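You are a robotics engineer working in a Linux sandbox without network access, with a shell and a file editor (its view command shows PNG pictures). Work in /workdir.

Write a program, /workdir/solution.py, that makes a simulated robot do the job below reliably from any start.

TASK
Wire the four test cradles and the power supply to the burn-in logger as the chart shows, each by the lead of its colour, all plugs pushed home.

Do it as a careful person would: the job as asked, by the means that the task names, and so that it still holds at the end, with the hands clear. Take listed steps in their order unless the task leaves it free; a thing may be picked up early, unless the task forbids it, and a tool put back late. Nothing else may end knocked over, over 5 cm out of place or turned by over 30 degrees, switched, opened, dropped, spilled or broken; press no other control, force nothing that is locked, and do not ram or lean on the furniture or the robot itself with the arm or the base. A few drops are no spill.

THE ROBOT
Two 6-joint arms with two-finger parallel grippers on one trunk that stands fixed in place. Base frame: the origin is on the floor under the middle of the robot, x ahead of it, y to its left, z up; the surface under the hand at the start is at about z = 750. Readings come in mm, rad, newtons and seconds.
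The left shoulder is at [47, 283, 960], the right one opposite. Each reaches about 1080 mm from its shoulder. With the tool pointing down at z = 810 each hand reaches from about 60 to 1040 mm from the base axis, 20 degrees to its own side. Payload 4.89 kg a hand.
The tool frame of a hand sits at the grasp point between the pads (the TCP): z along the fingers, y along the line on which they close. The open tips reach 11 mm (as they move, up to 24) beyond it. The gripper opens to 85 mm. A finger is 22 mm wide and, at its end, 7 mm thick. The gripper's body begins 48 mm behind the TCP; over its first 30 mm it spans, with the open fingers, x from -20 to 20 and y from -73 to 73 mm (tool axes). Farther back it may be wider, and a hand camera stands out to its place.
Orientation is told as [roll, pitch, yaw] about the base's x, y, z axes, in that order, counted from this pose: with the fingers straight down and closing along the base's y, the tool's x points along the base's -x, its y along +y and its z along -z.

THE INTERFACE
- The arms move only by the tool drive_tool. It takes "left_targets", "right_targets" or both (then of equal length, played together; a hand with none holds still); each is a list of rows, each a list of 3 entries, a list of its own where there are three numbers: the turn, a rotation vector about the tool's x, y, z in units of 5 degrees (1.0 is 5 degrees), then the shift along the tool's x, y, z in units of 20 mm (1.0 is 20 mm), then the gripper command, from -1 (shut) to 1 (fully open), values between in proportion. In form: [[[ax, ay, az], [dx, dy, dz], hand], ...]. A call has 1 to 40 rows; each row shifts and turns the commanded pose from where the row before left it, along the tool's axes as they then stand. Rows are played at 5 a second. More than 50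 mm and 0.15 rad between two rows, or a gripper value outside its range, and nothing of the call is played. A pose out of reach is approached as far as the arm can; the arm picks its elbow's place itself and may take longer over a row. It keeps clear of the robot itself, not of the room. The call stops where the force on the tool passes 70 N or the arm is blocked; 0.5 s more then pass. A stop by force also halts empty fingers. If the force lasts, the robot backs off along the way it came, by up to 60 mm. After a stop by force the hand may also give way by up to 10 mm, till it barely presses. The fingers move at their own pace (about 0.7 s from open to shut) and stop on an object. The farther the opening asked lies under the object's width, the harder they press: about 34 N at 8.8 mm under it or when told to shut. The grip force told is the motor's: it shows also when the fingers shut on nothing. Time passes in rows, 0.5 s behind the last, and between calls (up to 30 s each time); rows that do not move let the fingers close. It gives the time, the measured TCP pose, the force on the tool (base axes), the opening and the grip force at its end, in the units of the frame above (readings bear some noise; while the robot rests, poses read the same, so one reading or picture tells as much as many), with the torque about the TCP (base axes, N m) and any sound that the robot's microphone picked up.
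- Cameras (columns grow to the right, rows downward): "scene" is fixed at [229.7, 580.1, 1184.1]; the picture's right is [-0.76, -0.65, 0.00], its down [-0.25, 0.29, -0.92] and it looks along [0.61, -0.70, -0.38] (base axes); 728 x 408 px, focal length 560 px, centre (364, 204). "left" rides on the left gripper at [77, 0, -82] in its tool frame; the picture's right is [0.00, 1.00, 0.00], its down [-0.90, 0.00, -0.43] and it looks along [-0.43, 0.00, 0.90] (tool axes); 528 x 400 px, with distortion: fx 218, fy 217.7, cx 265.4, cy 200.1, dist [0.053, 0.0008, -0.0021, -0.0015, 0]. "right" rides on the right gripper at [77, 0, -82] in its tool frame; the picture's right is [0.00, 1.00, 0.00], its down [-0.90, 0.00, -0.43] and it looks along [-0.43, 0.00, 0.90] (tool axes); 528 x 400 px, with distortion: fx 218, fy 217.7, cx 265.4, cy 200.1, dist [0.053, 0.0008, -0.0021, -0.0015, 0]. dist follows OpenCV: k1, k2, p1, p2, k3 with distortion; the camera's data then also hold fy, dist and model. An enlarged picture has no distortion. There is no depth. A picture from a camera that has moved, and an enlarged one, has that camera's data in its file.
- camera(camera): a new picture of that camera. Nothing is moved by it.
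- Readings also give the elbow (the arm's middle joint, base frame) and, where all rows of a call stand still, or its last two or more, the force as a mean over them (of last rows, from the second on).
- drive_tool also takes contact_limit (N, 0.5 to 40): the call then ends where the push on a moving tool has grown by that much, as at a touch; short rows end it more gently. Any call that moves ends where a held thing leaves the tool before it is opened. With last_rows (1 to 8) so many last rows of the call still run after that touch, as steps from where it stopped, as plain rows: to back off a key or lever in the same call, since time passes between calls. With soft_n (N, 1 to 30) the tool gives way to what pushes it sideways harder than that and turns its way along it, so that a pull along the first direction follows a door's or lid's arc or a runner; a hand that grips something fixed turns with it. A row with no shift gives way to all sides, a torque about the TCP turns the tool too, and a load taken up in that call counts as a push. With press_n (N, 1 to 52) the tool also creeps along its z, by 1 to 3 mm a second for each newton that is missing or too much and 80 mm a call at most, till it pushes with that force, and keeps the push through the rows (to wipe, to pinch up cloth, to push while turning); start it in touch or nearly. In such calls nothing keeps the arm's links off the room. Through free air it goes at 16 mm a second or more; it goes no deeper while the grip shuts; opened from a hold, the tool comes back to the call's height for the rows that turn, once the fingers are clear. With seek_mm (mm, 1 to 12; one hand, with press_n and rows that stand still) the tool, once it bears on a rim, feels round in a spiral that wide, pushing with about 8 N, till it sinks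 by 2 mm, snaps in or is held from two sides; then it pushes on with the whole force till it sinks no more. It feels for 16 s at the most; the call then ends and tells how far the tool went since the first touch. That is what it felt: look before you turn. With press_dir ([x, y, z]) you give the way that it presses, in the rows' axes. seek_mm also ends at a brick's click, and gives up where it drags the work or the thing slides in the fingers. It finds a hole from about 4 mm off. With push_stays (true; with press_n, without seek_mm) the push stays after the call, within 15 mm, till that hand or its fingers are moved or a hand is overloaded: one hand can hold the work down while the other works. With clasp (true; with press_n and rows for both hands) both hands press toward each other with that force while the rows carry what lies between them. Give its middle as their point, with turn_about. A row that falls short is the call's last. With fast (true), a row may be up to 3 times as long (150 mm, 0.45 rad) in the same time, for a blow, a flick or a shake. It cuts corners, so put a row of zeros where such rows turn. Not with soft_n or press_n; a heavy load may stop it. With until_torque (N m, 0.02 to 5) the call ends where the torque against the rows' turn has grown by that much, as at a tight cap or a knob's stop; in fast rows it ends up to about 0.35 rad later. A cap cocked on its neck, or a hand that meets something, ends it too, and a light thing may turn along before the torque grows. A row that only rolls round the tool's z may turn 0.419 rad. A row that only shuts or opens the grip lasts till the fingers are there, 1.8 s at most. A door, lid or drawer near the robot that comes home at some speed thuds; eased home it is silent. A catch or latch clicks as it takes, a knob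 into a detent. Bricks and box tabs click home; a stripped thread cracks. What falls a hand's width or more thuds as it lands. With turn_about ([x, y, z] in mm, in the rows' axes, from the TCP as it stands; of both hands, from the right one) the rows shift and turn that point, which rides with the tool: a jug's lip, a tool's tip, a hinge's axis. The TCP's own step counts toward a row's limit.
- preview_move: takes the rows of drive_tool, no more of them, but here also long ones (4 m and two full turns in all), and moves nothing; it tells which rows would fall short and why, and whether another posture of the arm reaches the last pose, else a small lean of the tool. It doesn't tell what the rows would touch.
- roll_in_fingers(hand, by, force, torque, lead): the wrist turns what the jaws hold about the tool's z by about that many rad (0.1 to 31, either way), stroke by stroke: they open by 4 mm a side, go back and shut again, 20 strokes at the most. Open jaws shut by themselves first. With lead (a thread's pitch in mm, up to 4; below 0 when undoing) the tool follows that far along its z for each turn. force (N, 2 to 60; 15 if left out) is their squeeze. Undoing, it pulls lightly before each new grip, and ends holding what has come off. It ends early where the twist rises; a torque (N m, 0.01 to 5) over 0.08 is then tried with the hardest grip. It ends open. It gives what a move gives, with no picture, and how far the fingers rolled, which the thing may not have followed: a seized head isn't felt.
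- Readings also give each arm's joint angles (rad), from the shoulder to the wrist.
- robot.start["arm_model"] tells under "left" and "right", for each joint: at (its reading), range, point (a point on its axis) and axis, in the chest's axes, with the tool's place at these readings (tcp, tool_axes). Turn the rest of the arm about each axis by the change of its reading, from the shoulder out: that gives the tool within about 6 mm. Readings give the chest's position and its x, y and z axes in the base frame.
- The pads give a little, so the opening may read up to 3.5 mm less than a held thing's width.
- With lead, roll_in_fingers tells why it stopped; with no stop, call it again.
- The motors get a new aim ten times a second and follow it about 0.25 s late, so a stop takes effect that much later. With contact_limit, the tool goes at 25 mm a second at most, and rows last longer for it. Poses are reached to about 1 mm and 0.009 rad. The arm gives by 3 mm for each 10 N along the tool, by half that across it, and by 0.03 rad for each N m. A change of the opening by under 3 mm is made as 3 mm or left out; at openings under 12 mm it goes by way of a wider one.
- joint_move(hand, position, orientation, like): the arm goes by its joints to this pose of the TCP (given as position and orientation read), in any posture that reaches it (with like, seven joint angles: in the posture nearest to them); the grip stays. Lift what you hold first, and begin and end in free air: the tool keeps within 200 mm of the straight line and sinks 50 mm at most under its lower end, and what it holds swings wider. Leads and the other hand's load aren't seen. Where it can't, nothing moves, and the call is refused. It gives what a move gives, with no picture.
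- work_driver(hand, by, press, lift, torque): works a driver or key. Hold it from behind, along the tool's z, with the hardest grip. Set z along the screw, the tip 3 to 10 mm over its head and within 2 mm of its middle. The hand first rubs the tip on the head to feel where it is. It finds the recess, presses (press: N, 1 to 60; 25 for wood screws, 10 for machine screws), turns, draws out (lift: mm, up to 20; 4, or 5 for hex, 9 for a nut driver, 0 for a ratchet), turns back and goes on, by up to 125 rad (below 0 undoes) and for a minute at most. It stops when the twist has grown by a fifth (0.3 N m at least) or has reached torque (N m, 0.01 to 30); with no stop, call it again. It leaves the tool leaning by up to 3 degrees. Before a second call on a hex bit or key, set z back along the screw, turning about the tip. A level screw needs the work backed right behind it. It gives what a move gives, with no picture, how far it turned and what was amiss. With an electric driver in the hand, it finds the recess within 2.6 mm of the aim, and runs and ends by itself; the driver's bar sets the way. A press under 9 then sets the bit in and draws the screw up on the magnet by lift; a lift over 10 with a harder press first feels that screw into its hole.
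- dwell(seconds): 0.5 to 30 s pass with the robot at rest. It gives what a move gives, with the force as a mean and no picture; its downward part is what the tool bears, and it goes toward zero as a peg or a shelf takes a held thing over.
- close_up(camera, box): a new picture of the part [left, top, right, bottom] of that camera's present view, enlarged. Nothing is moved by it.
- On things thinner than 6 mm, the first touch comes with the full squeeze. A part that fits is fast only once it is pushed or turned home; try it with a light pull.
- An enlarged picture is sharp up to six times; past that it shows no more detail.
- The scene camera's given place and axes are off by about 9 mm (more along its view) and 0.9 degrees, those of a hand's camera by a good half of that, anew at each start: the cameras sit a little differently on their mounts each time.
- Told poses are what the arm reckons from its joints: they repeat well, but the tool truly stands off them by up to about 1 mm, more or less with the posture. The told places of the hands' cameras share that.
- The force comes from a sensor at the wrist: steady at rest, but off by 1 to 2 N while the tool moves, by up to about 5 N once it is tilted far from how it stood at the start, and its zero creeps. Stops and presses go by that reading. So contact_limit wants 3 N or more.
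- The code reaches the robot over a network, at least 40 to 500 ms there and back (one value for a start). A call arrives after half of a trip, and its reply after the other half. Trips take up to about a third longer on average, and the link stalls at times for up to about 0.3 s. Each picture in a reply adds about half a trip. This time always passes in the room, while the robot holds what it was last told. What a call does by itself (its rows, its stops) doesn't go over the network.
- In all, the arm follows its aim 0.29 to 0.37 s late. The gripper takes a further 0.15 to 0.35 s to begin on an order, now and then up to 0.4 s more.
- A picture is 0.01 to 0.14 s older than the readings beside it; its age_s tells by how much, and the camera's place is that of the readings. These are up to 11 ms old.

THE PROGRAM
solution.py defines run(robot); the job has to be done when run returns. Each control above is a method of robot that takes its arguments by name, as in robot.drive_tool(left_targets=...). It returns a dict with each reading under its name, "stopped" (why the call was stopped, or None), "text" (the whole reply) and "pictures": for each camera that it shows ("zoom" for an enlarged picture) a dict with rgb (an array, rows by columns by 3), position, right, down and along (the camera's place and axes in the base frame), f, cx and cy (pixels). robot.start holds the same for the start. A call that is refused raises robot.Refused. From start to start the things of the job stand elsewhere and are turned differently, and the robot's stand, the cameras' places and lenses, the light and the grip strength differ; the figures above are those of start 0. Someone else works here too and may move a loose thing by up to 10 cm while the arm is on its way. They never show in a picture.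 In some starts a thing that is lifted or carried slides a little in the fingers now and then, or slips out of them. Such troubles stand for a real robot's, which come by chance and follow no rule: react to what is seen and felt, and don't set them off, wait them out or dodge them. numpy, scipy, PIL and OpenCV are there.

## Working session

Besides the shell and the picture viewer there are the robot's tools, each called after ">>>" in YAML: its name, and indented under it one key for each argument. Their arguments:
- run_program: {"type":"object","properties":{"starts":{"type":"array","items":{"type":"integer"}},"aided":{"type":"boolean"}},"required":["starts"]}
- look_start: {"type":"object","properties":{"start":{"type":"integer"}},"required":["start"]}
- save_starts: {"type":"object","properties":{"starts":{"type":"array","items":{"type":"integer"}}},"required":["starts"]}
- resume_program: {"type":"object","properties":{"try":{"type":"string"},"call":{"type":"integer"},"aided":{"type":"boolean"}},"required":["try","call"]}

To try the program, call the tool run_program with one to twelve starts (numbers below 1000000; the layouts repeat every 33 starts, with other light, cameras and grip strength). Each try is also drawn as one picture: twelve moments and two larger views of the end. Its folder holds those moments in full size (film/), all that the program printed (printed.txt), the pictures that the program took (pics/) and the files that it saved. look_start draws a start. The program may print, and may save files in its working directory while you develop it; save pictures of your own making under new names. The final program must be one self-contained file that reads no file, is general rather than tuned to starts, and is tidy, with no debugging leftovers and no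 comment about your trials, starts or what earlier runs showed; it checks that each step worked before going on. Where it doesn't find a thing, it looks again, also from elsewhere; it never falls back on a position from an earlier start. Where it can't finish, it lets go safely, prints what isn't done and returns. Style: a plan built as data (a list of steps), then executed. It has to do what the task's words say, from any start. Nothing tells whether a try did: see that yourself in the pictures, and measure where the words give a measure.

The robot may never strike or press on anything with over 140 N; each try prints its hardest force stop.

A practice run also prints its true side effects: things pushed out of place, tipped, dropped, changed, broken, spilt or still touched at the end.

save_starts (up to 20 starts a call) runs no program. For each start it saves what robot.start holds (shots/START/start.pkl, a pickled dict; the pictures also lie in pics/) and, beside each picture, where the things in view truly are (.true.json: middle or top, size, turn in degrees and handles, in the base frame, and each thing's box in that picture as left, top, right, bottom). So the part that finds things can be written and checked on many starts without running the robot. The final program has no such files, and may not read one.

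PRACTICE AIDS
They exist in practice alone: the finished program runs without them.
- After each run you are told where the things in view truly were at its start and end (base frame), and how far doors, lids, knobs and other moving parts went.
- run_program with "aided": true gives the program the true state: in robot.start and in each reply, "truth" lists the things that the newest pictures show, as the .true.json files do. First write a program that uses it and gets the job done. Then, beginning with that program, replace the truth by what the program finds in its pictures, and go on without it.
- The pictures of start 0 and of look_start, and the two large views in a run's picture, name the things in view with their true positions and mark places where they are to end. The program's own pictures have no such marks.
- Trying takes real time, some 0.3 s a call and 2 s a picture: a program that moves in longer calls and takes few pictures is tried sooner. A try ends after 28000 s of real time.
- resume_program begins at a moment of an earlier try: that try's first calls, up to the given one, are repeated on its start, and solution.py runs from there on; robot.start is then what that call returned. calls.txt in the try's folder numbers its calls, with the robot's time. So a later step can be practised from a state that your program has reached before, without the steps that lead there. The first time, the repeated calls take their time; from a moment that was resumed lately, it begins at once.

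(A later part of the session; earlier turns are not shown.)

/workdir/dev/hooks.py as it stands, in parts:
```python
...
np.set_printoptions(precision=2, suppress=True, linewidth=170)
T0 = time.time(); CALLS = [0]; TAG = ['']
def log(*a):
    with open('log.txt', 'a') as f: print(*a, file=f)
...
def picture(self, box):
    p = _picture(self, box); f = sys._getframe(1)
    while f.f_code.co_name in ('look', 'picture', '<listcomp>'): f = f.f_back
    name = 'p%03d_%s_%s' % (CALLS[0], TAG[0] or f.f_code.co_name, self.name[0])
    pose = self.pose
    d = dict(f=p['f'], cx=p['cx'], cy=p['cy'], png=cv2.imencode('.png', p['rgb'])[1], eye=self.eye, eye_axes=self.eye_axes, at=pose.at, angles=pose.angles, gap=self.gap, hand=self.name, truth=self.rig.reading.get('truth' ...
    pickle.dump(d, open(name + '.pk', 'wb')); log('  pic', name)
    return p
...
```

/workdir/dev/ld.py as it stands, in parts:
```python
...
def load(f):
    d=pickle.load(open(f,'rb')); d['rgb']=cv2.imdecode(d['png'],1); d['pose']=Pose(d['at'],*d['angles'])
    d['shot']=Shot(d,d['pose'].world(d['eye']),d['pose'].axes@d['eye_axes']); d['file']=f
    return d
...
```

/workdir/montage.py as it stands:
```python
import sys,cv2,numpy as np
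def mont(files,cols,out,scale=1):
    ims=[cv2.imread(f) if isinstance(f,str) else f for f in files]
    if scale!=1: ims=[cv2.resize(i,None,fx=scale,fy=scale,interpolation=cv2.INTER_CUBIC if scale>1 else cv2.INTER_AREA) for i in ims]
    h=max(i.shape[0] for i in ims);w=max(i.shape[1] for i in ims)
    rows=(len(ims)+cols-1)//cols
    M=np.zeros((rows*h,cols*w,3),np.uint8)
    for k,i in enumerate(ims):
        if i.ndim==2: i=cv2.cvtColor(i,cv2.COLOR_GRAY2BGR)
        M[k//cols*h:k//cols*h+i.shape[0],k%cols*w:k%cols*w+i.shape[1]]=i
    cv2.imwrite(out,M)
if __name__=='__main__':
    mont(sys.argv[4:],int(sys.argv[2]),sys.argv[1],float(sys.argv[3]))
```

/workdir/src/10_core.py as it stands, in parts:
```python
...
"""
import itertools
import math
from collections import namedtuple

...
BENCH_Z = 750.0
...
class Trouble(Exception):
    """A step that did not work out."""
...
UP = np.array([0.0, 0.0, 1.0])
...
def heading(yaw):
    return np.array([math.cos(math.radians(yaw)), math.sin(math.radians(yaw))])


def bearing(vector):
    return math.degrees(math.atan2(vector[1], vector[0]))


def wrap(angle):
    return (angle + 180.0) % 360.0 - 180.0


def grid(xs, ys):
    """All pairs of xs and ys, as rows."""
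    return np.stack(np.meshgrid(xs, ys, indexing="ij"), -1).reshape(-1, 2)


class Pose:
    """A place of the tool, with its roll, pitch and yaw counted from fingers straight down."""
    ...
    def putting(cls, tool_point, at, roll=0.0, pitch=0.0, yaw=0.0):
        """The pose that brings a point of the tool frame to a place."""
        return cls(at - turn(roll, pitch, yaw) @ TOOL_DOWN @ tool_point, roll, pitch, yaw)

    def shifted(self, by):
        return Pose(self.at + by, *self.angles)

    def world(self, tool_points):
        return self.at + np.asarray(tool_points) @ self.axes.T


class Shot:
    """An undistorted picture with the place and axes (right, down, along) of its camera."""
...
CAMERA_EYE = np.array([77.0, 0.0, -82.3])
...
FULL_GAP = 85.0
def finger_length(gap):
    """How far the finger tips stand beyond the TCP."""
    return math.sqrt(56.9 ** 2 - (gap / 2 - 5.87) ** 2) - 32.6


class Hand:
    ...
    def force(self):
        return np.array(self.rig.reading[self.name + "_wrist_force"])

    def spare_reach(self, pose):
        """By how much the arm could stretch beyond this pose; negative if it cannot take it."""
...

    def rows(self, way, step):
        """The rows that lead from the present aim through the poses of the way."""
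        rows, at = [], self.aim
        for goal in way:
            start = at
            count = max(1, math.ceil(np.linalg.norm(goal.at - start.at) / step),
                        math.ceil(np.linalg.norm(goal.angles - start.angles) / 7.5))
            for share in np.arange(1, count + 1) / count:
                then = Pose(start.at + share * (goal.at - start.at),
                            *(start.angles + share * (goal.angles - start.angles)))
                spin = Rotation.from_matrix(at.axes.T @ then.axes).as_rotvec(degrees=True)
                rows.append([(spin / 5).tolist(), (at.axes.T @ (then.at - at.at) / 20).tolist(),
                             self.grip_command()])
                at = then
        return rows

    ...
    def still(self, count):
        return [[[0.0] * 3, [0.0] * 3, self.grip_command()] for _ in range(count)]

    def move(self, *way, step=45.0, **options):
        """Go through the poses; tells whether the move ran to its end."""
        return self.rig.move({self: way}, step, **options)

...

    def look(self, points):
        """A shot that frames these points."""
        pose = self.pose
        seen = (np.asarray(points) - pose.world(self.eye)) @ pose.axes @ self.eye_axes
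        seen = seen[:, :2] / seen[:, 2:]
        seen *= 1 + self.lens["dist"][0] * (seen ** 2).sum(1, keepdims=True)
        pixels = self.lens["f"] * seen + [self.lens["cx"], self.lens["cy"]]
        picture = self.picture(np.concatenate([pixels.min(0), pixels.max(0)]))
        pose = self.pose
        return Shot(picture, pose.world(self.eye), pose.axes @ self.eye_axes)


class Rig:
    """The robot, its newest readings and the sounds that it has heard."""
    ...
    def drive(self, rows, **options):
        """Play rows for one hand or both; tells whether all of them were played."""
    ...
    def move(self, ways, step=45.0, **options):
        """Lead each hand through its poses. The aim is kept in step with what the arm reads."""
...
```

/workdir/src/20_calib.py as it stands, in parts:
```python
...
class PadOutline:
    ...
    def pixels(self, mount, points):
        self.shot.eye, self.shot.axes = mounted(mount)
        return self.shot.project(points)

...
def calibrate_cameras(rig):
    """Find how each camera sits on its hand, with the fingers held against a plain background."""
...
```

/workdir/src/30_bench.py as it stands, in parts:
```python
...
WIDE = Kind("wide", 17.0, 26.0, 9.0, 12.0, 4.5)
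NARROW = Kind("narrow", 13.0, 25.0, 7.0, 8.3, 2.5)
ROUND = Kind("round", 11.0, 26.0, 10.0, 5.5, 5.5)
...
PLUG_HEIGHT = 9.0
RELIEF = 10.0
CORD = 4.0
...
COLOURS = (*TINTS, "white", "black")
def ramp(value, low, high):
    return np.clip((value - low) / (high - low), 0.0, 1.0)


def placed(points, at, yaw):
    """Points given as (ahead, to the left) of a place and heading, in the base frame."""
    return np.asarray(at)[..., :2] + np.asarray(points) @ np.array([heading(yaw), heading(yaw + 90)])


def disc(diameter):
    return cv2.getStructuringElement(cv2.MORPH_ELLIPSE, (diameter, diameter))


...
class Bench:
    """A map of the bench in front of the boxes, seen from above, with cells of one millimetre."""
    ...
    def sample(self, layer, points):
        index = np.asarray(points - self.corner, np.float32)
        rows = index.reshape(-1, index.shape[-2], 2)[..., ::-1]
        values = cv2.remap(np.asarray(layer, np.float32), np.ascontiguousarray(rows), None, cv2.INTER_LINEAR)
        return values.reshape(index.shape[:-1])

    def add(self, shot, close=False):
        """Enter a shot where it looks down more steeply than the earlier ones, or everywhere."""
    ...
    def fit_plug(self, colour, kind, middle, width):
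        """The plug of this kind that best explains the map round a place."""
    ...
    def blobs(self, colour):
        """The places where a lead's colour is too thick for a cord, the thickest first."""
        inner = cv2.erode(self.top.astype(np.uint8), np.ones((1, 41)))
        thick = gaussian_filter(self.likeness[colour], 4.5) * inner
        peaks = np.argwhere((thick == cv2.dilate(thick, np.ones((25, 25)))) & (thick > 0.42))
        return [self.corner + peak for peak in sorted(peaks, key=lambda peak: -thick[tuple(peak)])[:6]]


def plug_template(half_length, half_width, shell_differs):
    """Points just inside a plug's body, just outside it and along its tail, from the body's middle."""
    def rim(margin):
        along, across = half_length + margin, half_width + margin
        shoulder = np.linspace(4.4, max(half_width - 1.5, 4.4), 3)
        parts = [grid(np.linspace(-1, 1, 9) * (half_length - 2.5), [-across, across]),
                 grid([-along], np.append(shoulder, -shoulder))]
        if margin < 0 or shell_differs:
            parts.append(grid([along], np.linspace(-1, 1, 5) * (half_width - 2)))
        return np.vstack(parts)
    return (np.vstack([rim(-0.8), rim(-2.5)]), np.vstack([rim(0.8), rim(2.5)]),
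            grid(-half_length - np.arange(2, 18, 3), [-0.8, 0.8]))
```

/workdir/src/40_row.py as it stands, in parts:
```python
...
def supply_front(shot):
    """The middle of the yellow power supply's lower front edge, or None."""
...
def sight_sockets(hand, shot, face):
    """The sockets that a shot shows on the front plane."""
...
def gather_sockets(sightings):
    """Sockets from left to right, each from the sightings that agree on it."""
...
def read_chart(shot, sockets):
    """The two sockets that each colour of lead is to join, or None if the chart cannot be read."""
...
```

```bash
cd /workdir && python - <<'E'
s=open('/workdir/src/30_bench.py').read()
a=s.index("\n\ndef plug_template")
s=s[:a]+'''
    def find_plugs(self, colour, kinds):
        """The loose plugs of a lead, one for each of these kinds as far as they can be seen."""
        fits = [[self.fit_plug(colour, kind, middle, kind.width) for kind in kinds] for middle in self.blobs(colour)]
        if not fits:
            return []
        rows, columns = linear_sum_assignment([[-plug.fit for plug in row] for row in fits])
        return [fits[row][column] for row, column in zip(rows, columns) if fits[row][column].fit > 0.45]

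    def cord_of(self, plug, length):
        """Places and headings along the cord behind a plug, as far as it can be followed."""
        own = gaussian_filter(self.likeness[plug.colour], 1.2) + 0.4 * self.others(plug.colour)
        at, yaw, trail = placed([-plug.kind.length - RELIEF, 0], plug.at, plug.yaw), plug.yaw, []
        bends = np.arange(-24, 25, 4)
        for _ in range(int(length / 5)):
            ahead = np.array([at - np.outer(np.arange(2, 13, 2), heading(yaw + bend)) for bend in bends])
            support = self.sample(own, ahead).mean(1) - 0.002 * abs(bends)
            if support.max() < 0.3:
                break
            yaw += bends[support.argmax()]
            at = at - 5 * heading(yaw)
            trail.append((at, yaw))
        return trail

    def near(self, points, distance):
        """The cells that lie within a distance of a line through points."""
        mask = np.ones(self.top.shape, np.uint8)
        line = np.round((np.reshape(points, (-1, 2)) - self.corner)[:, ::-1]).astype(np.int32)
        cv2.polylines(mask, [np.vstack([line[:1], line])], False, 0)
        return cv2.distanceTransform(mask, cv2.DIST_L2, 5) <= distance

    def footprint(self, plug, margin):
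        """The cells that a plug covers."""
        ahead, aside = np.moveaxis(placed(self.cells - plug.at, [0, 0], -plug.yaw), -1, 0)
        kind = plug.kind
        body = (ahead < margin) & (ahead > -kind.length - margin) & (abs(aside) < kind.width / 2 + margin)
        return body | ((ahead < kind.shell + margin) & (ahead > -kind.length - RELIEF)
                       & (abs(aside) < np.where(ahead > 0, kind.shell_width / 2, 3.5) + margin))
'''+s[a:]
open('/workdir/src/30_bench.py','w').write(s)
E
cat > src/50_grips.py <<'E'
# ------------------------------------------------------------------------------------------- grips

# The outer outline of a finger: how far it stands beyond the pad's face, how far above the tip.
FINGER_OUTLINE = [(0, 0), (2.3, 0), (4.7, 0), (7, 0), (7, 5), (10.5, 6.5), (14.5, 8), (15, 14), (15, 20), (15, 27),
                  (15, 33), (19, 37), (23, 41), (27, 45), (31, 49), (35, 53), (40, 62), (46, 73), (52, 85)]
BEST_PITCH = -15.0
CARRY_Z = BENCH_Z + 58.0

# A way to take a lead. Only a firm grip, square and low on the plug's body, can push the plug home.
Grip = namedtuple("Grip", "hand pose opening width firm on_bench cost")


@functools.lru_cache(maxsize=None)
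def gripper_points(opening, width):
    """Points on the gripper, and on the way of its closing fingers, in the tool frame."""
    tip = finger_length(width)
    outline = [(opening / 2 + out, up) for out, up in FINGER_OUTLINE]
    outline += [(half, 0) for half in np.arange(width / 2 + 2.5, opening / 2, 1.5)]
    points = [(x, side * half, tip - up) for half, up in outline for side in (1, -1) for x in np.linspace(-11, 11, 7)]
    points += [(x, y, tip - up) for up, half_x, half_y in ((45, 19.5, 20), (70, 21, 40), (100, 37.5, 40))
               for x, y in grid([-half_x, half_x], [-half_y, 0, half_y])]
    points += [CAMERA_EYE + (x, y, 25) for x, y in grid([-25, 0, 25], [-25, 0, 25])]
    return np.array(points)


def gripping_pose(hand, at, yaw, opening, width, roll, pitch, height):
    """The pose with the finger tips astride a place and their lowest corner at a height over the bench."""
    tips = np.array([0, 0, finger_length(width)])
    sunk = (opening / 2 + 7) * abs(math.sin(math.radians(roll))) + 11 * abs(math.sin(math.radians(pitch)))
    return Pose.putting(tips, np.append(at, BENCH_Z + height + sunk), roll, pitch, hand.wrist_yaw(at, yaw))


def body_grips(hand, plug):
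    """Grips on the plug's body: square ones, then leaning, raised and reversed ones."""
    width = plug.kind.width
    styles = [(0, pitch, 0, abs(pitch - BEST_PITCH) / 8) for pitch in (BEST_PITCH, -22, -8, 0)]
    styles += [(0, pitch, CORD + 0.6, 2 - pitch / 8) for pitch in (0, -6)]
    styles += [(side * roll, 0, height, 1 + roll / 5 + height / 2) for side in (1, -1)
               for roll, height in ((6, 0), (10, 0), (13, 0), (16, 0), (19, 0), (5, CORD + 0.2))]
    for (roll, pitch, height, cost), play, back, aside, flip in itertools.product(
            styles, (9, 6.5, 4.5), (14, 17, 9, 22), (0, 1.5, -1.5), (0, 180)):
        upper_edge = height + ((width + play) / 2 + 7 + width / 2) * abs(math.sin(math.radians(roll)))
        if upper_edge > 7.2 or abs(aside) > play / 2 - 1.7 or (flip and pitch not in (0, BEST_PITCH)):
            continue
        pose = gripping_pose(hand, placed([-back, aside], plug.at, plug.yaw), plug.yaw + flip,
                             width + play, width, roll, pitch, height)
        firm = not (roll or height or flip) and back in (14, 17)
        yield Grip(hand, pose, width + play, width, firm, not height,
                   cost + (9 - play) / 2.5 + abs(back - 14) / 4 + abs(aside) / 3 + flip / 360)


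def cord_grips(hand, trail):
    """Grips on the cord, the nearer to the plug the better."""
    for (k, (at, yaw)), roll, play, flip in itertools.product(enumerate(trail[:-2]), (0, 7, -7), (10, 7), (0, 180)):
        pose = gripping_pose(hand, at, yaw + flip, CORD + play, CORD, roll, 0, 0)
        yield Grip(hand, pose, CORD + play, CORD, False, True, 7 + k / 3 + abs(roll) / 4 + (10 - play) / 3 + flip / 360)


def room_for(grip, bench, heights):
    """How far the gripper stays above all that is in its way, at the grip and a little beside it."""
    points = grip.pose.world(gripper_points(grip.opening, grip.width))
    return [(points[:, 2] - BENCH_Z - bench.sample(layer, points[:, :2])).min() for layer in heights]


def moved(pose, plug, at, yaw):
    """The pose that brings a plug, held at that pose, to another place and heading."""
    change = yaw - plug.yaw
    place = placed(pose.at[:2] - plug.at, at, change)
    return Pose(np.append(place, pose.at[2]), *(pose.angles + [0, 0, change]))


E
cat > src/60_held.py <<'E'
# -------------------------------------------------------------------------- the plug in the fingers

class Hold(namedtuple("Hold", "front pitch")):
    """The middle of the plug's front face in the tool frame, and the tool's pitch that keeps it level."""

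    def pose(self, at):
        return Pose.putting(self.front, at, pitch=self.pitch)


def expected_hold(pose, plug, bench_z=BENCH_Z):
    front = (np.append(plug.at, bench_z + PLUG_HEIGHT / 2) - pose.at) @ pose.axes
    return Hold(front * [1, 0, 1], pose.angles[1])


def measure_hold(hand, colour, kind, hold):
    hand.picture([198, 190, 330, 290])
    return hold


E
cat > src/70_job.py <<'E'
# ----------------------------------------------------------------------------------------- the job

# Push the plug of the lead of this colour home in this socket.
Step = namedtuple("Step", "colour socket")
TUG = 6.0


class Job:
    """What is known of the room, and the actions that the steps are made of."""

    def __init__(self, rig):
        self.rig = rig
        self.sockets, self.done = [], []
        self.face = self.middle = self.bench = None
        self.plugs = {}

    # ----- looking

    def hover(self, hand, eye, pitches=(0, -12, -24, -36)):
        """The pose that puts the hand's camera at a place, as upright as the arm's reach allows."""
        poses = [Pose.putting(hand.eye, np.array(eye, float), pitch=pitch) for pitch in pitches]
        return next((pose for pose in poses if hand.spare_reach(pose) > 25), poses[-1])

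    def go(self, hand, *way):
        """Move one hand through free air while the other one makes room."""
        other = self.rig.other(hand)
        nearest = max(other.side * pose.at[1] for pose in (hand.aim, *way))
        ways = {hand: way}
        if other.side * other.aim.at[1] < nearest + 420:
            ways[other] = [Pose([620, other.side * max(nearest + 440, 300), 1030])]
        if not self.rig.move(ways):
            raise Trouble(f"the {hand.name} arm was held up on its way")

    def find_supply(self):
        left = self.rig.hands[0]
        for x, y in ((720, 230), (780, 330), (660, 120), (760, 0)):
            left.asked_gap = FULL_GAP
            self.go(left, Pose([x, y, 1070]))
            front = supply_front(left.shot([0, 0, 528, 400]))
            if front is not None:
                return front
        raise Trouble("the power supply was not found")

    def find_sockets(self):
        """Look along the boxes from above and from low in front, starting at the supply."""
        face, start = self.find_supply()
        for shift in (0, 35, -35):
            sightings = []
            for along, back, up, pitch in ((-20, 130, 190, -25), (-150, 185, 125, -50), (-280, 130, 190, -25)):
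                sides = dict(zip(self.rig.hands, start + shift + along - np.array([0, 370])))
                for hand in sides:
                    hand.asked_gap = FULL_GAP
                self.rig.move({hand: [self.hover(hand, [face - back, y, BENCH_Z + up], [pitch, pitch - 12])]
                               for hand, y in sides.items()})
                for hand, y in sides.items():
                    shot = hand.look([[face, y + dy, BENCH_Z + dz] for dy, dz in grid([-150, 150], [5, BOX_HEIGHT])])
                    sightings += sight_sockets(hand, shot, face)
            self.sockets = gather_sockets(sightings) if sightings else []
            if self.sockets:
                face = np.mean([socket.at[0] for socket in self.sockets])
            if Counter(socket.kind for socket in self.sockets) == SOCKET_COUNTS:
                self.face, self.middle = face, (self.sockets[0].at[1] + self.sockets[-1].at[1]) / 2
                return
        raise Trouble("the ten sockets were not all found")

    def read_wiring(self):
        logger = np.mean([socket.at[1] for socket in self.sockets if socket.kind is WIDE])
        hand = self.rig.hands[int(logger < 0)]
        for back, aside, up, half in ((210, 0, 190, 200), (170, 30, 170, 170), (250, -30, 220, 280), (170, -50, 190, 200)):
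            self.go(hand, self.hover(hand, [self.face - back, logger + aside, BENCH_Z + up], [-68]))
            board = [[self.face + 160, logger + dy, BENCH_Z + dz] for dy, dz in grid([-half, half], [50, 210])]
            wiring = read_chart(hand.look(board), self.sockets)
            if wiring:
                return wiring
        raise Trouble("the chart could not be read")

    def enter(self, shot, close=False):
        """Add a shot to the map, leaving out the plugs that are in their sockets."""
        self.bench.add(shot, close)
        for colour, socket in self.done:
            ends = np.array([socket.at - [socket.kind.length + 4, 0, 0], socket.at])
            shadows = shot.eye + (ends - shot.eye) * (shot.eye[2] - BENCH_Z - 4) / (shot.eye[2] - socket.at[2])
            self.bench.likeness[colour][self.bench.near(shadows[:, :2], socket.kind.width / 2 + 5)] = 0

    def survey(self, plan, shift=0.0):
        """Map the bench with both hands and find the plugs that the plan still needs."""
        for hand in self.rig.hands:
            hand.asked_gap = FULL_GAP
        self.rig.move({hand: [self.hover(hand, [self.face - 175, self.middle + shift + hand.side * 215, BENCH_Z + 370])]
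                       for hand in self.rig.hands})
        self.bench = Bench(self.face, self.middle)
        for hand in self.rig.hands:
            self.enter(hand.look([[self.face - back, self.middle + shift + hand.side * out, BENCH_Z]
                                  for back, out in grid([0, 275], [-10, 460])]))
        self.plugs = {}
        for colour in COLOURS:
            steps = [step for step in plan if step.colour == colour]
            plugs = self.bench.find_plugs(colour, [step.socket.kind for step in steps]) if steps else []
            cost = [[np.sum((plug.at - step.socket.at[:2]) ** 2) + 1e9 * (plug.kind is not step.socket.kind)
                     for step in steps] for plug in plugs]
            if plugs:
                self.plugs.update({steps[k]: plugs[j] for j, k in zip(*linear_sum_assignment(cost))})

    def look_closely(self, hand, plug):
        """The plug as it is seen from just above it."""
        middle = placed([-plug.kind.length / 2, 0], plug.at, plug.yaw)
        centre = placed([-30, 0], middle, plug.yaw)
        self.go(hand, self.hover(hand, [min(middle[0] - 25, self.face - 50), middle[1], BENCH_Z + 225]))
        self.enter(hand.look([[x, y, BENCH_Z] for x, y in centre + grid([-70, 70], [-95, 95])]), close=True)
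        kinds = [ROUND] if plug.kind is ROUND else [WIDE, NARROW]
        fits = [self.bench.fit_plug(plug.colour, kind, blob, kind.width) for blob in self.bench.blobs(plug.colour)
                for kind in kinds if np.linalg.norm(blob - middle) < 40]
        best = max(fits, key=lambda fit: fit.fit, default=None)
        if best is None or best.fit < 0.5:
            raise Trouble("the plug is not where it was")
        return best

    # ----- choosing

    def heights(self, plug, trail=()):
        """How high things stand on the bench, but for a plug and a stretch of its cord."""
        bench = self.bench
        own = bench.footprint(plug, 2.3)
        if len(trail):
            own |= bench.near([at for at, _ in trail], CORD / 2 + 2.3)
        loose = np.zeros(own.shape, np.float32)
        for colour, likeness in bench.likeness.items():
            there = gaussian_filter(likeness, 0.8) > 0.5
            height = np.full(own.shape, CORD)
            across = there & bench.footprint(plug, -1.5)
            if colour != plug.colour and colour in COLOURS and across.sum() > 20:
                height[bench.near(bench.cells[across].mean(0), 25)] = PLUG_HEIGHT + CORD
            for step in self.done:
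                if step.colour == colour:
                    away = np.linalg.norm(bench.cells - step.socket.at[:2] + [36, 0], axis=2)
                    height = np.maximum(height, 44 * ramp(-away, -100, -15))
            loose = np.maximum(loose, height * there)
        thick = cv2.morphologyEx((~own & (loose > 0)).astype(np.uint8), cv2.MORPH_OPEN, disc(9))
        loose = np.maximum(loose, thick * PLUG_HEIGHT)
        for other in self.plugs.values():
            if other.colour != plug.colour:
                loose = np.maximum(loose, bench.footprint(other, 0) * PLUG_HEIGHT)
        heights = np.pad(loose * ~own, ((0, 220), (0, 0))).astype(np.float32)
        beyond = bench.corner[0] + np.arange(len(heights))[:, None] - self.face
        sides = bench.cells[0, :, 1]
        heights[(beyond >= 0) & (sides < self.sockets[0].at[1] + 45) & (sides > self.sockets[-1].at[1] - 55)] = BOX_HEIGHT
        for socket in self.sockets:
            aside = abs(sides - socket.at[1])
            if socket.kind is NARROW:
                heights[(beyond > 8) & (aside < 50)] = 105
            if any(step.socket is socket for step in self.done):
                heights[(beyond > -40) & (beyond < 0) & (aside < socket.kind.width / 2 + 3)] = socket.at[2] - BENCH_Z + 8
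        heights[beyond.ravel() > 80] = 300
        return heights, cv2.dilate(heights, disc(5))

    def reaches(self, hand, hold, socket):
        return hand.spare_reach(hold.pose(socket.place(hand) + [8, 0, 0])) > 12

    def best_grip(self, plug, socket, tried=()):
        """The best way to take a plug: a grip that can push it home, else one that can move it."""
        def first_possible(grips, heights):
            best = None
            for grip in sorted(grips, key=lambda grip: grip.cost):
                if best and best.cost <= grip.cost:
                    break
                hand = grip.hand
                if min(hand.spare_reach(grip.pose.shifted(UP * up)) for up in (0, 70)) < 10:
                    continue
                exact, wide = room_for(grip, self.bench, heights)
                if exact < -0.1 or (grip.firm and not self.reaches(hand, expected_hold(grip.pose, plug), socket)):
                    continue
                cost = grip.cost + 2 * (wide < -0.1) + 3 * sum(
                    (old.firm, old.width, *old.pose.angles[:2]) == (grip.firm, grip.width, *grip.pose.angles[:2])
                    for old in tried)
                if best is None or cost < best.cost:
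                    best = grip._replace(cost=cost)
            return best

        def handy(grip):
            far = grip.hand.side * (socket.at[1] if grip.firm else plug.at[1]) < 0
            return grip._replace(cost=grip.cost + 0.7 * far + 8 * (not grip.firm))

        grips = [grip for hand in self.rig.hands for grip in body_grips(hand, plug)]
        grips += [grip._replace(firm=False) for grip in grips if grip.firm]
        best = first_possible(map(handy, grips), self.heights(plug))
        if best is None or best.cost > 15:
            trail = self.bench.cord_of(plug, 200)
            grips = [grip for hand in self.rig.hands for grip in cord_grips(hand, trail)]
            choice = [best, first_possible(map(handy, grips), self.heights(plug, trail))]
            best = min(filter(None, choice), key=lambda grip: grip.cost, default=None)
        return best

    def free_spot(self, grip, plug, socket):
        """The pose that lays a plug down where it can be taken firmly by an arm that reaches its socket."""
        bench = self.bench
        own = (bench.likeness[plug.colour] > 0.2) & bench.near(plug.at, 90)
        blocked = (self.heights(plug)[0][:len(own)] > 0) & ~own | ~bench.top
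        room = cv2.distanceTransform((~blocked).astype(np.uint8), cv2.DIST_L2, 5)
        places = bench.cells[50:245:6, ::6].reshape(-1, 2)
        middle = placed([-plug.kind.length / 2, 0], plug.at, plug.yaw)
        distance = np.linalg.norm(places - middle, axis=1)
        cost = 6 * np.maximum(32 - bench.sample(room, places), 0) + distance / 4 + 100 * (distance < 30)
        cost += np.linalg.norm(places - socket.at[:2], axis=1) / 10
        for step in self.done:
            span = np.linalg.norm(places - step.socket.at[:2], axis=1)
            cost += 2 * np.maximum(100 - span, 0) + (step.colour == plug.colour) * 5 * np.maximum(span - 330, 0)
        for k in np.argsort(cost)[:1500]:
            for yaw in plug.yaw + np.sign(plug.yaw) * np.array([0, -40, -80]):
                laid = plug._replace(at=places[k] + heading(yaw) * plug.kind.length / 2, yaw=yaw)
                pose = moved(grip.pose, plug, laid.at, yaw)
                retakes = (next(body_grips(hand, laid)) for hand in self.rig.hands)
                if (grip.hand.spare_reach(pose.shifted(UP * 60)) > 15 and any(
                        again.hand.spare_reach(again.pose.shifted(UP * 70)) > 20
                        and self.reaches(again.hand, expected_hold(again.pose, laid), socket) for again in retakes)):
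                    return pose
        raise Trouble("there is no free spot for the plug")

    def urgency(self, step):
        """Plugs near the boxes come first, and last those whose cord would come to lie on another plug."""
        if step not in self.plugs:
            return -100.0
        plug, socket = self.plugs[step], step.socket
        way = np.sign(socket.at[1] - plug.at[1]) if abs(socket.at[1] - plug.at[1]) > 150 else 0
        way = way or -np.sign(heading(plug.yaw)[1])
        strand = socket.at[:2] + np.array([[-10, 0], [-55, 0], [-80, 40 * way], [-90, 110 * way]])
        others = [other for key, other in self.plugs.items() if key != step]
        covered = sum(self.bench.sample(self.bench.near(strand, 35), np.array([other.at for other in others]))) if others else 0
        return (plug.at[0] - self.face) / 50 - 2 * covered

    # ----- acting

    def take(self, grip):
        """Close the fingers on the lead; gives the bench's height as the arm reckons it."""
        hand = grip.hand
        hand.asked_gap = grip.opening
        high = grip.pose.shifted(UP * 110 - [max(grip.pose.at[0] - self.face + 60, 0), 0, 0])
        near_boxes = grip.pose.at[0] > self.face - 70
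        self.go(hand, high, grip.pose.shifted(UP * (55 if near_boxes else 20)))
        hand.move(grip.pose.shifted(UP * 6), contact_limit=5) and hand.move(
            grip.pose.shifted(UP * -0.8 * grip.on_bench), step=2, contact_limit=5)
        short = hand.pose.at[2] - grip.pose.at[2]
        if short > 2.2:
            raise Trouble("the fingers met something on their way down")
        touching = grip.on_bench and hand.force[2] > 1.5
        hand.grip(0.0)
        if abs(hand.gap - grip.width) > (3.0 if grip.width == CORD else 1.2):
            raise Trouble(f"the fingers closed on {hand.gap:.1f} mm")
        return BENCH_Z + short * touching

    def carry(self, hand, *way):
        width = hand.gap
        if not hand.move(*way, contact_limit=TUG):
            raise Trouble("the plug was held back" if hand.gap > width - 1.5 else "the plug slipped out")

    def lifted(self, pose):
        """The way up to carrying height and clear of the boxes."""
        up = pose.shifted(UP * (CARRY_Z - BENCH_Z - PLUG_HEIGHT / 2))
        return up, up.shifted([min(self.face - 70 - up.at[0], 0), 0, 0])

    def release(self, hand, play=6.0):
        hand.grip(hand.gap + play)
        hand.move(hand.aim.shifted(UP * 25), contact_limit=8)
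        hand.move(hand.aim.shifted([min(self.face - 60 - hand.aim.at[0], 0), 0, 70]))

    def shift(self, grip, plug, socket):
        """Move a plug to a free spot."""
        spot = self.free_spot(grip, plug, socket)
        self.go(grip.hand, grip.hand.aim, spot.shifted(UP * 130), grip.hand.aim) if False else None
        self.take(grip)
        self.carry(grip.hand, *self.lifted(grip.pose), self.lifted(spot)[0], spot.shifted(UP * 8))
        grip.hand.move(spot.shifted(UP * 0.7), step=2.5, contact_limit=4)
        self.release(grip.hand)

    def push_home(self, hand, hold, step):
        """Push the held plug into its socket; tells whether it snapped home."""
        kind, mouth = step.socket.kind, step.socket.place(hand)
        heard = len(self.rig.sounds)

        def at(gap):
            return hold.pose(mouth - [gap, 0, 0])

        def gap():
            return mouth[0] - hand.pose.world(hold.front)[0]

        def home():
            return any("snap" in sound for sound in self.rig.sounds[heard:]) and gap() < 3

        hand.move(at(kind.shell + 2), step=3)
        hand.move(at(-7), step=2, contact_limit=20)
        for seek in (4, 6, None):
            if not home() and gap() < kind.shell - 2.5:
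                hand.move(hand.aim.shifted([14, 0, 0]), step=2, contact_limit=25)
            if home() or not seek:
                break
            hand.move(at(kind.shell + 1.5), step=4)
            self.rig.drive({hand: hand.still(10)}, press_n=25, seek_mm=seek, press_dir=hand.aim.axes[0].tolist())
            hand.aim = hand.pose
        return home()

    def plug_in(self, grip, plug, step):
        hand, mouth = grip.hand, step.socket.place(grip.hand)
        self.go(hand, hand.aim, Pose(mouth), hand.aim) if False else None
        bench_z = self.take(grip)
        hold = expected_hold(hand.pose, plug, bench_z)
        self.carry(hand, *self.lifted(grip.pose), hold.pose(np.append(mouth[:2] - [60, 0], CARRY_Z)),
                   hold.pose(mouth - [30, 0, -4]), hold.pose(mouth - [plug.kind.shell + 7, 0, 0]))
        hold = measure_hold(hand, step.colour, plug.kind, hold)
        if not self.push_home(hand, hold, step):
            raise Trouble("the plug did not go in")
        hand.move(hand.aim.shifted([-0.1 * abs(hand.force[0]), 0, 0]))
        self.release(hand)
        self.done.append(step)

    def let_go(self):
        """Lay down what a hand holds and lift both hands clear."""
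        for hand in self.rig.hands:
            pose = hand.aim = hand.pose
            if hand.asked_gap == 0 and hand.gap > 1.5 and pose.at[2] > BENCH_Z + 35:
                back = pose.shifted([min(self.face - 100 - pose.at[0], 0), 0, 0])
                hand.move(back, contact_limit=TUG)
                hand.move(hand.aim.shifted(UP * (BENCH_Z + 25 - hand.aim.at[2])), step=4, contact_limit=4)
            if pose.at[2] < BENCH_Z + 120:
                self.release(hand)

    def do(self, step, tried):
        """Try a step; tells whether it is done, as the plug may only have been moved."""
        if step not in self.plugs:
            raise Trouble("the plug was not found")
        plug = self.plugs[step]
        grip = self.best_grip(plug, step.socket, tried)
        plug = self.look_closely(grip.hand if grip else self.rig.hands[int(plug.at[1] < 0)], plug)
        if plug.kind is not step.socket.kind:
            raise Trouble("that was the lead's other plug")
        grip = self.best_grip(plug, step.socket, tried)
        if grip is None:
            raise Trouble("there is no room for the fingers")
        tried.append(grip)
        if grip.firm:
            self.plug_in(grip, plug, step)
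        else:
            self.shift(grip, plug, step.socket)
        return grip.firm

    def execute(self, plan):
        """Work off the steps. One that fails waits for the others and is then tried another way."""
        tried, failures = defaultdict(list), Counter()
        moved_last = None
        while plan and min(failures[step] for step in plan) < 6:
            self.survey(plan)
            step = max(plan, key=lambda step: self.urgency(step) - 1.5 * failures[step] + 10 * (step == moved_last))
            moved_last = None
            try:
                if self.do(step, tried[step]):
                    plan.remove(step)
                else:
                    moved_last = step
                    failures[step] += 0.5
            except Trouble:
                failures[step] += 1
                self.let_go()


def run(robot):
    job = Job(Rig(robot))
    calibrate_cameras(job.rig)
    job.find_sockets()
    plan = [Step(colour, socket) for colour, ends in job.read_wiring().items() for socket in ends]
    job.execute(plan)
    job.survey(plan)
    for step in plan:
        print(f"not done: the {step.socket.kind.name} {step.colour} plug is not in its socket")
E
python - <<'E'
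s=open('/workdir/src/10_core.py').read()
s=s.replace("import itertools\nimport math\nfrom collections import namedtuple","import functools\nimport itertools\nimport math\nfrom collections import Counter, defaultdict, namedtuple")
s=s.replace('''    def rows(self, way, step):''','''    def wrist_yaw(self, at, yaw):
        """That turn of a heading which lies within the wrist's range at this place."""
        swing = bearing(at[:2] - self.shoulder[:2]) - self.side * 9
        return swing + wrap(yaw - swing)

    def rows(self, way, step):''')
s=s.replace('''        picture = self.picture(np.concatenate([pixels.min(0), pixels.max(0)]))
        pose = self.pose
        return Shot(picture, pose.world(self.eye), pose.axes @ self.eye_axes)
''','''        return self.shot(np.concatenate([pixels.min(0), pixels.max(0)]))
''')
s=s.replace('''    def look(self, points):''','''    def shot(self, box):
        picture, pose = self.picture(box), self.pose
        return Shot(picture, pose.world(self.eye), pose.axes @ self.eye_axes)

    def look(self, points):''')
open('/workdir/src/10_core.py','w').write(s)
E
python - <<'E'
import pickle,numpy as np
exec(open('/workdir/dev/ld.py').read())
class R: start=pickle.load(open('/workdir/shots/0/start.pkl','rb'))
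rig=Rig(R())
for h in rig.hands:
    print(h.shoulder,h.sideways,h.length)
    for y in (0,100,-100,300): print(y,[round(h.spare_reach(Pose([905-12,y,813],pitch=p))) for p in (0,-8,-15,-22)], h.wrist_yaw(np.array([800,y]),180))
E
```

```text
[ 60.  419.9 960.1] -133.97982 816.9913062704059
0 [-12, 19, 44, 67] -180.00000000000003
100 [29, 62, 88, 112] -180.0
-100 [-61, -32, -8, 14] -180.0
300 [80, 115, 143, 169] -180.00000000000003
[  60.  -420.1  960.1] 133.95728 816.9388589017083
0 [-12, 19, 44, 67] 180.0
100 [-61, -32, -8, 13] 179.99999999999997
-100 [29, 61, 88, 112] 179.99999999999997
300 [-181, -155, -134, -115] 180.0
```

```bash
cd /workdir && python - <<'E'
s=open('/workdir/src/10_core.py').read()
s=s.replace("- self.side * 9","+ self.side * 9")
open('/workdir/src/10_core.py','w').write(s)
s=open('/workdir/src/70_job.py').read()
a=s.index("    def go(self"); b=s.index("    def find_supply")
s=s[:a]+'''    def make_room(self, hand, *places):
        """Have the other hand stand well aside of these places."""
        other = self.rig.other(hand)
        nearest = max(other.side * place[1] for place in places)
        if other.side * other.aim.at[1] < nearest + 400 or other.aim.at[2] < BENCH_Z + 200:
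            other.move(Pose([600, other.side * max(nearest + 440, 300), 1030]))

    def go(self, hand, *way):
        """Move a hand through free air."""
        self.make_room(hand, *(pose.at for pose in way))
        if not hand.move(*way):
            raise Trouble(f"the {hand.name} arm was held up on its way")

'''+s[b:]
s=s.replace("        self.go(grip.hand, grip.hand.aim, spot.shifted(UP * 130), grip.hand.aim) if False else None\n","        self.make_room(grip.hand, grip.pose.at, spot.at)\n")
s=s.replace("        self.go(hand, hand.aim, Pose(mouth), hand.aim) if False else None\n","        self.make_room(hand, grip.pose.at, mouth)\n")
s=s.replace('''        hand.move(grip.pose.shifted(UP * 6), contact_limit=5) and hand.move(
            grip.pose.shifted(UP * -0.8 * grip.on_bench), step=2, contact_limit=5)
''','''        if hand.move(grip.pose.shifted(UP * 6), contact_limit=5):
            hand.move(grip.pose.shifted(UP * -0.8 * grip.on_bench), step=2, contact_limit=5)
''')
open('/workdir/src/70_job.py','w').write(s)
s=open('/workdir/dev/hooks.py').read()
s=s.replace("('look', 'picture', '<listcomp>')","('look', 'shot', 'picture', '<listcomp>')").replace("truth=self.rig.reading.get('truth'))","truth=self.rig.reading.get('truth'), **EXTRA)").replace("TAG = ['']","TAG = ['']; EXTRA = {}")
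s+='''
def ptxt(p): return '%s-%s(%.0f,%.0f,%.0f|%.2f)' % (p.kind.name[0], p.colour, *p.at, p.yaw, p.fit)
def gtxt(g): return g and '%s %s w%.0f open%.1f %s %s cost %.1f' % (g.hand.name, 'FIRM' if g.firm else 'shift', g.width, g.opening, g.pose.at.round(1), g.pose.angles.round(0), g.cost)
def wrapm(name, before=None, after=None):
    f = getattr(Job, name)
    def g(self, *a, **k):
        if before: before(self, *a, **k)
        t = time.process_time()
        try: r = f(self, *a, **k)
        except Trouble as e:
            if name in ('do', 'find_sockets', 'read_wiring', 'inspect'): log('!!! %s: %s' % (name, e))
            raise
        if after: after(self, r, time.process_time() - t, *a, **k)
        return r
    setattr(Job, name, g)
SHOW = {'red': (0, 0, 255), 'yellow': (0, 255, 255), 'blue': (255, 80, 0), 'white': (255, 255, 255), 'black': (0, 200, 0), 'blend': (160, 0, 160)}
def savemap(job, name, plugs, grip=None):
    b = job.bench; im = np.clip(sum(b.likeness[c][..., None] * SHOW[c] for c in SHOW) + b.top[..., None] * 35., 0, 255).astype('u1')
    for p in plugs:
        k = p.kind; P = placed([[0, k.width / 2], [-k.length, k.width / 2], [-k.length, -k.width / 2], [0, -k.width / 2], [k.shell + 4, 0]], p.at, p.yaw) - b.corner
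        cv2.polylines(im, [np.round(P[:, ::-1] * 16).astype('i4')], True, (255, 0, 255), 1, cv2.LINE_AA, 4)
    if grip:
        for s in (1, -1):
            P = grip.pose.world([[x, s * (grip.opening / 2 + y), finger_length(grip.width)] for x, y in ((-11, 0), (11, 0), (11, 7), (-11, 7))])[:, :2] - b.corner
            cv2.polylines(im, [np.round(P[:, ::-1] * 16).astype('i4')], True, (255, 255, 0), 1, cv2.LINE_AA, 4)
    cv2.imwrite('m%03d_%s.png' % (CALLS[0], name), im[::-1, ::-1])
def _sv(j, r, t, *a, **k):
    log('> survey (%.1fs)' % t, ' '.join(ptxt(p) for p in j.plugs.values())); savemap(j, 'survey', j.plugs.values())
wrapm('survey', after=_sv)
def _do(j, step, *a):
    log('=== #%d t=%.0f real=%.0f step %s %s y=%.0f' % (CALLS[0], j.rig.reading['clock'], time.time() - T0, step.colour, step.socket.kind.name, step.socket.at[1])); EXTRA.update(colour=step.colour, kind=step.socket.kind.name, socket=step.socket.at, face=j.face)
wrapm('do', before=_do, after=lambda j, r, t, *a: log('> do', r))
wrapm('look_closely', after=lambda j, r, t, *a: log('> close', ptxt(r)))
def _bg(j, r, t, plug, *a):
    log('> grip (%.1fs)' % t, gtxt(r)); savemap(j, 'grip', [plug], r)
wrapm('best_grip', after=_bg)
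wrapm('free_spot', after=lambda j, r, t, *a: log('> spot (%.1fs)' % t, r.at.round(0), r.angles.round(0)))
wrapm('find_sockets', after=lambda j, r, t: log('> sockets', ' '.join(s.kind.name[0] + ''.join('%s%s' % (h.name[0], p.round(1)) for h, p in s.places.items()) for s in j.sockets)))
wrapm('read_wiring', after=lambda j, r, t: log('> wiring', {c: [j.sockets.index(s) for s in e] for c, e in r.items()}))
wrapm('push_home', before=lambda j, h, hold, s: log('> push', hold.front.round(2), round(hold.pitch, 1)), after=lambda j, r, t, h, hold, s: log('> pushed', r, 'front at', (h.pose.world(hold.front) - s.socket.place(h)).round(1)))
_measure = measure_hold
def measure_hold(hand, colour, kind, hold, *a):
    EXTRA.update(hold=(hold.front, hold.pitch)); r = _measure(hand, colour, kind, hold, *a)
    log('> hold', hold.front.round(1), round(hold.pitch, 1), '->', r and (r.front.round(1), round(r.pitch, 1))); return r
_run = run
def run(robot):
    try: _run(robot)
    except Exception:
        log(traceback.format_exc()); print(traceback.format_exc()[-300:])
    log('END t=? real=%.0f' % (time.time() - T0))
'''
open('/workdir/dev/hooks.py','w').write(s)
E
cat > mk.sh <<'E'
#!/bin/sh
cd /workdir && cat src/*.py dev/hooks.py "$@" > solution.py && python -c "import ast;ast.parse(open('solution.py').read())"
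E
chmod +x mk.sh; ./mk.sh; df -h /workdir | tail -1
cat > dev/t1.py <<'E'
exec(open('/workdir/dev/ld.py').read())
import time
class R: start=pickle.load(open('/workdir/shots/0/start.pkl','rb'))
for run in sorted(glob.glob('runs/011_*')):
    j=Job(Rig(R())); H={h.name:h for h in j.rig.hands}
    fr=supply_front(load(glob.glob(run+'/p*wide_l.pk')[0])['shot']); S=[]
    for f in sorted(glob.glob(run+'/p*_row_*'))+glob.glob(run+'/p*chart*'):
        d=load(f); S+=sight_sockets(H[d['hand']],d['shot'],fr[0])
    j.sockets=so=gather_sockets(S)
    if len(so)<10: continue
    j.face=so[0].at[0]; j.middle=(so[0].at[1]+so[-1].at[1])/2; j.bench=Bench(j.face,j.middle)
    for f in sorted(glob.glob(run+'/p*survey*')): j.enter(load(f)['shot'])
    for f in sorted(glob.glob(run+'/p*close*')): j.enter(load(f)['shot'],True)
    plan=[Step(c,so[k]) for c,e in {'black': [0, 3], 'red': [1, 5], 'blue': [2, 4], 'yellow': [8, 7], 'white': [9, 6]}.items() for k in e]
    for colour in COLOURS:
        steps = [step for step in plan if step.colour == colour]
        plugs = j.bench.find_plugs(colour, [step.socket.kind for step in steps])
        cost = [[np.sum((plug.at - step.socket.at[:2]) ** 2) + 1e9 * (plug.kind is not step.socket.kind) for step in steps] for plug in plugs]
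        j.plugs.update({steps[k]: plugs[i] for i, k in zip(*linear_sum_assignment(cost))})
    out=[];t=time.time()
    for st in sorted(plan,key=lambda s:-j.urgency(s)):
        if st not in j.plugs: out.append(st.colour+' MISSING'); continue
        p=j.plugs[st]; g=j.best_grip(p,st.socket)
        sp=j.free_spot(g,p,st.socket) if g and not g.firm else None
        out.append('%s%s@%.0f:'%(p.kind.name[0],p.colour[:3],j.face-p.at[0])+(('%s%.1f'%(g.hand.name[0],g.cost)+('' if g.firm else '[w%d r%d p%d>%d]'%(g.width,*g.pose.angles[:2],np.linalg.norm(sp.at-g.pose.at)))) if g else 'NONE'))
    print(run[14:],'%.1fs'%(time.time()-t),' '.join(out))
E
python dev/t1.py
```

```text
/dev/vda        252G  1.9G   80G   3% /
103 2.6s wred@29:r17.4[w4 r7 p0>30] rbla@30:r16.4[w11 r5 p0>46] nred@78:l0.0 nblu@132:l0.0 rbla@46:l1.5 nwhi@171:r0.0 nyel@99:r0.0 wblu@210:r0.0 wyel@149:r0.0 wwhi@209:r0.0
105 2.1s rbla@33:r12.1[w11 r13 p0>41] nblu@50:l0.5 wred@84:r0.0 wwhi@114:r0.0 wblu@118:r0.0 nred@81:l10.0[w13 r0 p0>34] nwhi@212:r0.0 nyel@129:r0.0 rbla@43:l11.0[w11 r-10 p0>76] wyel@229:r0.0
110 2.6s rbla@23:NONE wred@39:r11.6[w17 r13 p0>31] rbla@43:l11.0[w11 r-10 p0>32] nblu@104:l0.0 nred@6:r29.8[w4 r-7 p0>63] wblu@112:r10.0[w17 r0 p0>31] nwhi@110:r0.0 wyel@141:r0.0 wwhi@223:r0.0 nyel@154:r0.0
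113 2.1s rbla@34:r11.0[w11 r10 p0>104] nred@62:l0.0 wred@64:r4.1 nblu@93:l0.0 wblu@113:r10.0[w17 r0 p0>43] rbla@33:l12.1[w11 r-13 p0>39] nwhi@164:r0.0 nyel@68:r0.0 wwhi@169:r0.0 wyel@149:l10.0[w17 r0 p0>58]
115 1.8s nred@75:l0.0 rbla@29:l11.5[w11 r-10 p0>30] rbla@52:r1.6 wblu@97:r0.0 nblu@107:l0.8 wred@125:r0.0 nwhi@161:r3.5 nyel@136:r0.5 wwhi@156:r0.0 wyel@181:r0.0
120 2.0s rbla@45:r11.0[w11 r10 p0>59] wwhi@64:r0.9 wred@103:r0.0 wblu@103:r2.1 nred@26:l15.4[w13 r-16 p0>104] rbla@52:l3.5 nwhi@192:r0.0 wyel@145:r0.0 nyel@176:r4.1 nblu@240:l0.0
125 2.8s rbla@22:r12.7[w11 r16 p0>62] wblu@32:r14.1[w17 r13 p0>66] nblu@33:l12.7[w13 r-16 p0>55] rbla@54:l1.5 wred@74:r0.0 wwhi@115:l0.7 nred@32:l15.6[w13 r-5 p0>63] wyel@135:l10.0[w17 r0 p0>32] nyel@120:r0.8 nwhi@213:r0.0
131 2.5s wred@19:r19.4[w4 r7 p0>117] nblu@25:NONE wblu@70:r0.7 nred@37:l11.6[w13 r-13 p0>80] rbla@144:l0.0 rbla@69:l0.0 wwhi@177:r0.0 wyel@100:r0.0 nyel@101:r0.0 nwhi@221:r0.0
142 2.5s rbla@19:r16.3[w11 r19 p0>85] rbla@22:l14.3[w11 r-19 p0>38] wblu@48:r5.4 wred@58:r1.5 nred@34:l12.2[w13 r-16 p0>46] wwhi@183:r0.0 nblu@123:l0.0 nwhi@128:r0.0 wyel@144:r3.5 nyel@195:r0.0
155 2.0s rbla@45:l3.0 wred@55:r1.5 nred@86:l0.5 wblu@104:l0.0 nblu@107:l0.0 rbla@46:l9.0[w11 r0 p-15>33] nyel@142:r0.0 wwhi@149:r0.0 wyel@147:l22.3[w4 r0 p0>31] nwhi@170:r0.0
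```

>>> run_program:
  starts: [33,105]
  aided: true

```text
start 33: the program ran to its end; ended at 530 s after 293 calls; force stops 0; side effects: none; picture: runs/012_start33/film.png
truly, at the start (base frame, mm): black lead middle [814.0, 78.0, 752.0]; round black plug middle [809.0, 299.0, 754.0], turned 1.0 degrees; round black plug middle [820.0, -144.0, 754.0], turned -179.0 degrees; red lead middle [782.0, 10.0, 752.0]; narrow red plug middle [781.0, 230.0, 754.0], turned 0.0 degrees; wide red plug middle [782.0, -211.0, 754.0], turned -180.0 degrees; blue lead middle [731.0, 3.0, 752.0]; narrow blue plug middle [736.0, 223.0, 754.0], turned -1.0 degrees; wide blue plug middle [725.0, -219.0, 754.0], turned 179.0 degrees; yellow lead middle [699.0, -151.0, 752.0]; wide yellow plug middle [712.0, 70.0, 754.0], turned -3.0 degrees; narrow yellow plug middle [686.0, -371.0, 754.0], turned 177.0 degrees; white lead middle [632.0, -48.0, 752.0]; wide white plug middle [629.0, 174.0, 754.0], turned 1.0 degrees; narrow white plug middle [636.0, -268.0, 754.0], turned -179.0 degrees
truly, at the end (base frame, mm): black lead middle [798.0, 38.0, 768.0]; round black plug middle [795.0, 180.0, 755.0], turned -118.0 degrees; round black plug middle [842.0, 5.0, 792.0], turned -90.0 degrees; red lead middle [754.0, 65.0, 769.0]; narrow red plug middle [840.0, 209.0, 792.0], turned -90.0 degrees; wide red plug middle [841.0, -78.0, 792.0], turned -90.0 degrees; blue lead middle [738.0, 23.0, 771.0]; narrow blue plug middle [840.0, 105.0, 792.0], turned -90.0 degrees; wide blue plug middle [840.0, -40.0, 792.0], turned -88.0 degrees; yellow lead middle [754.0, -208.0, 772.0]; wide yellow plug middle [841.0, -156.0, 792.0], turned -91.0 degrees; narrow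 yellow plug middle [840.0, -256.0, 792.0], turned -90.0 degrees; white lead middle [741.0, -239.0, 770.0]; wide white plug middle [841.0, -117.0, 792.0], turned -90.0 degrees; narrow white plug middle [840.0, -361.0, 792.0], turned -90.0 degrees; scroll wheel middle [920.0, -255.0, 830.0], turned to -0.0 degrees (shut 0.0, open 360.0)
truly, parts that move: scroll wheel turns from 0 (shut) to 360 (open) degrees: -0 at the start, -0 to -0 on the way, -0 at the end; right mouse button turns from 0 (shut) to 1 (open) degrees: -0 at the start, -0 to -0 on the way, -0 at the end; left mouse button turns from 0 (shut) to 1 (open) degrees: -0 at the start, -0 to -0 on the way, -0 at the end
not done: the round black plug is not in its socket

start 105: the program ran to its end; ended at 27 s after 28 calls; force stops 0; side effects: none; picture: runs/012_start105/film.png
truly, at the start (base frame, mm): black lead middle [816.0, -109.0, 752.0]; round black plug middle [811.0, 112.0, 754.0], turned 1.0 degrees; round black plug middle [820.0, -331.0, 754.0], turned -179.0 degrees; red lead middle [773.0, -95.0, 752.0]; narrow red plug middle [772.0, 124.0, 754.0], turned -2.0 degrees; wide red plug middle [770.0, -315.0, 754.0], turned 180.0 degrees; blue lead middle [764.0, 22.0, 753.0]; narrow blue plug middle [801.0, 236.0, 754.0], turned -9.0 degrees; wide blue plug middle [734.0, -192.0, 754.0], turned -176.0 degrees; yellow lead middle [675.0, -135.0, 752.0]; wide yellow plug middle [627.0, 81.0, 754.0], turned 9.0 degrees; narrow yellow plug middle [721.0, -350.0, 754.0], turned -168.0 degrees; white lead middle [681.0, 28.0, 753.0]; wide white plug middle [737.0, 241.0, 754.0], turned -12.0 degrees; narrow white plug middle [641.0, -185.0, 754.0], turned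 -176.0 degrees; scroll wheel middle [920.0, -305.0, 830.0], turned to -0.0 degrees (shut 0.0, open 360.0)
truly, at the end (base frame, mm): black lead middle [816.0, -109.0, 752.0]; round black plug middle [811.0, 112.0, 754.0], turned 1.0 degrees; round black plug middle [820.0, -331.0, 754.0], turned -179.0 degrees; red lead middle [773.0, -95.0, 752.0]; narrow red plug middle [772.0, 124.0, 754.0], turned -2.0 degrees; wide red plug middle [770.0, -315.0, 754.0], turned 180.0 degrees; blue lead middle [764.0, 22.0, 753.0]; narrow blue plug middle [801.0, 236.0, 754.0], turned -9.0 degrees; wide blue plug middle [734.0, -192.0, 754.0], turned -176.0 degrees; yellow lead middle [675.0, -135.0, 752.0]; wide yellow plug middle [627.0, 81.0, 754.0], turned 9.0 degrees; narrow yellow plug middle [721.0, -350.0, 754.0], turned -168.0 degrees; white lead middle [681.0, 28.0, 753.0]; wide white plug middle [737.0, 241.0, 754.0], turned -12.0 degrees; narrow white plug middle [641.0, -185.0, 754.0], turned -176.0 degrees; right mouse button middle [928.0, -287.0, 833.0], turned to -0.0 degrees (shut 0.0, open 1.0)
truly, parts that move: scroll wheel turns from 0 (shut) to 360 (open) degrees: -0 at the start, -0 to -0 on the way, -0 at the end; right mouse button turns from 0 (shut) to 1 (open) degrees: -0 at the start, -0 to -0 on the way, -0 at the end; left mouse button turns from 0 (shut) to 1 (open) degrees: -0 at the start, -0 to -0 on the way, -0 at the end
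                                        ~~~~~~~~~~~~~~~^^
  File "solution.py", line 1234, in g
    try: r = f(self, *a, **k)
             ~^^^^^^^^^^^^^^^
  File "solution.py", line 896, in read_wiring
    raise Trouble("the chart could not be read")
<run_path>.Trouble: the chart could not be read
```

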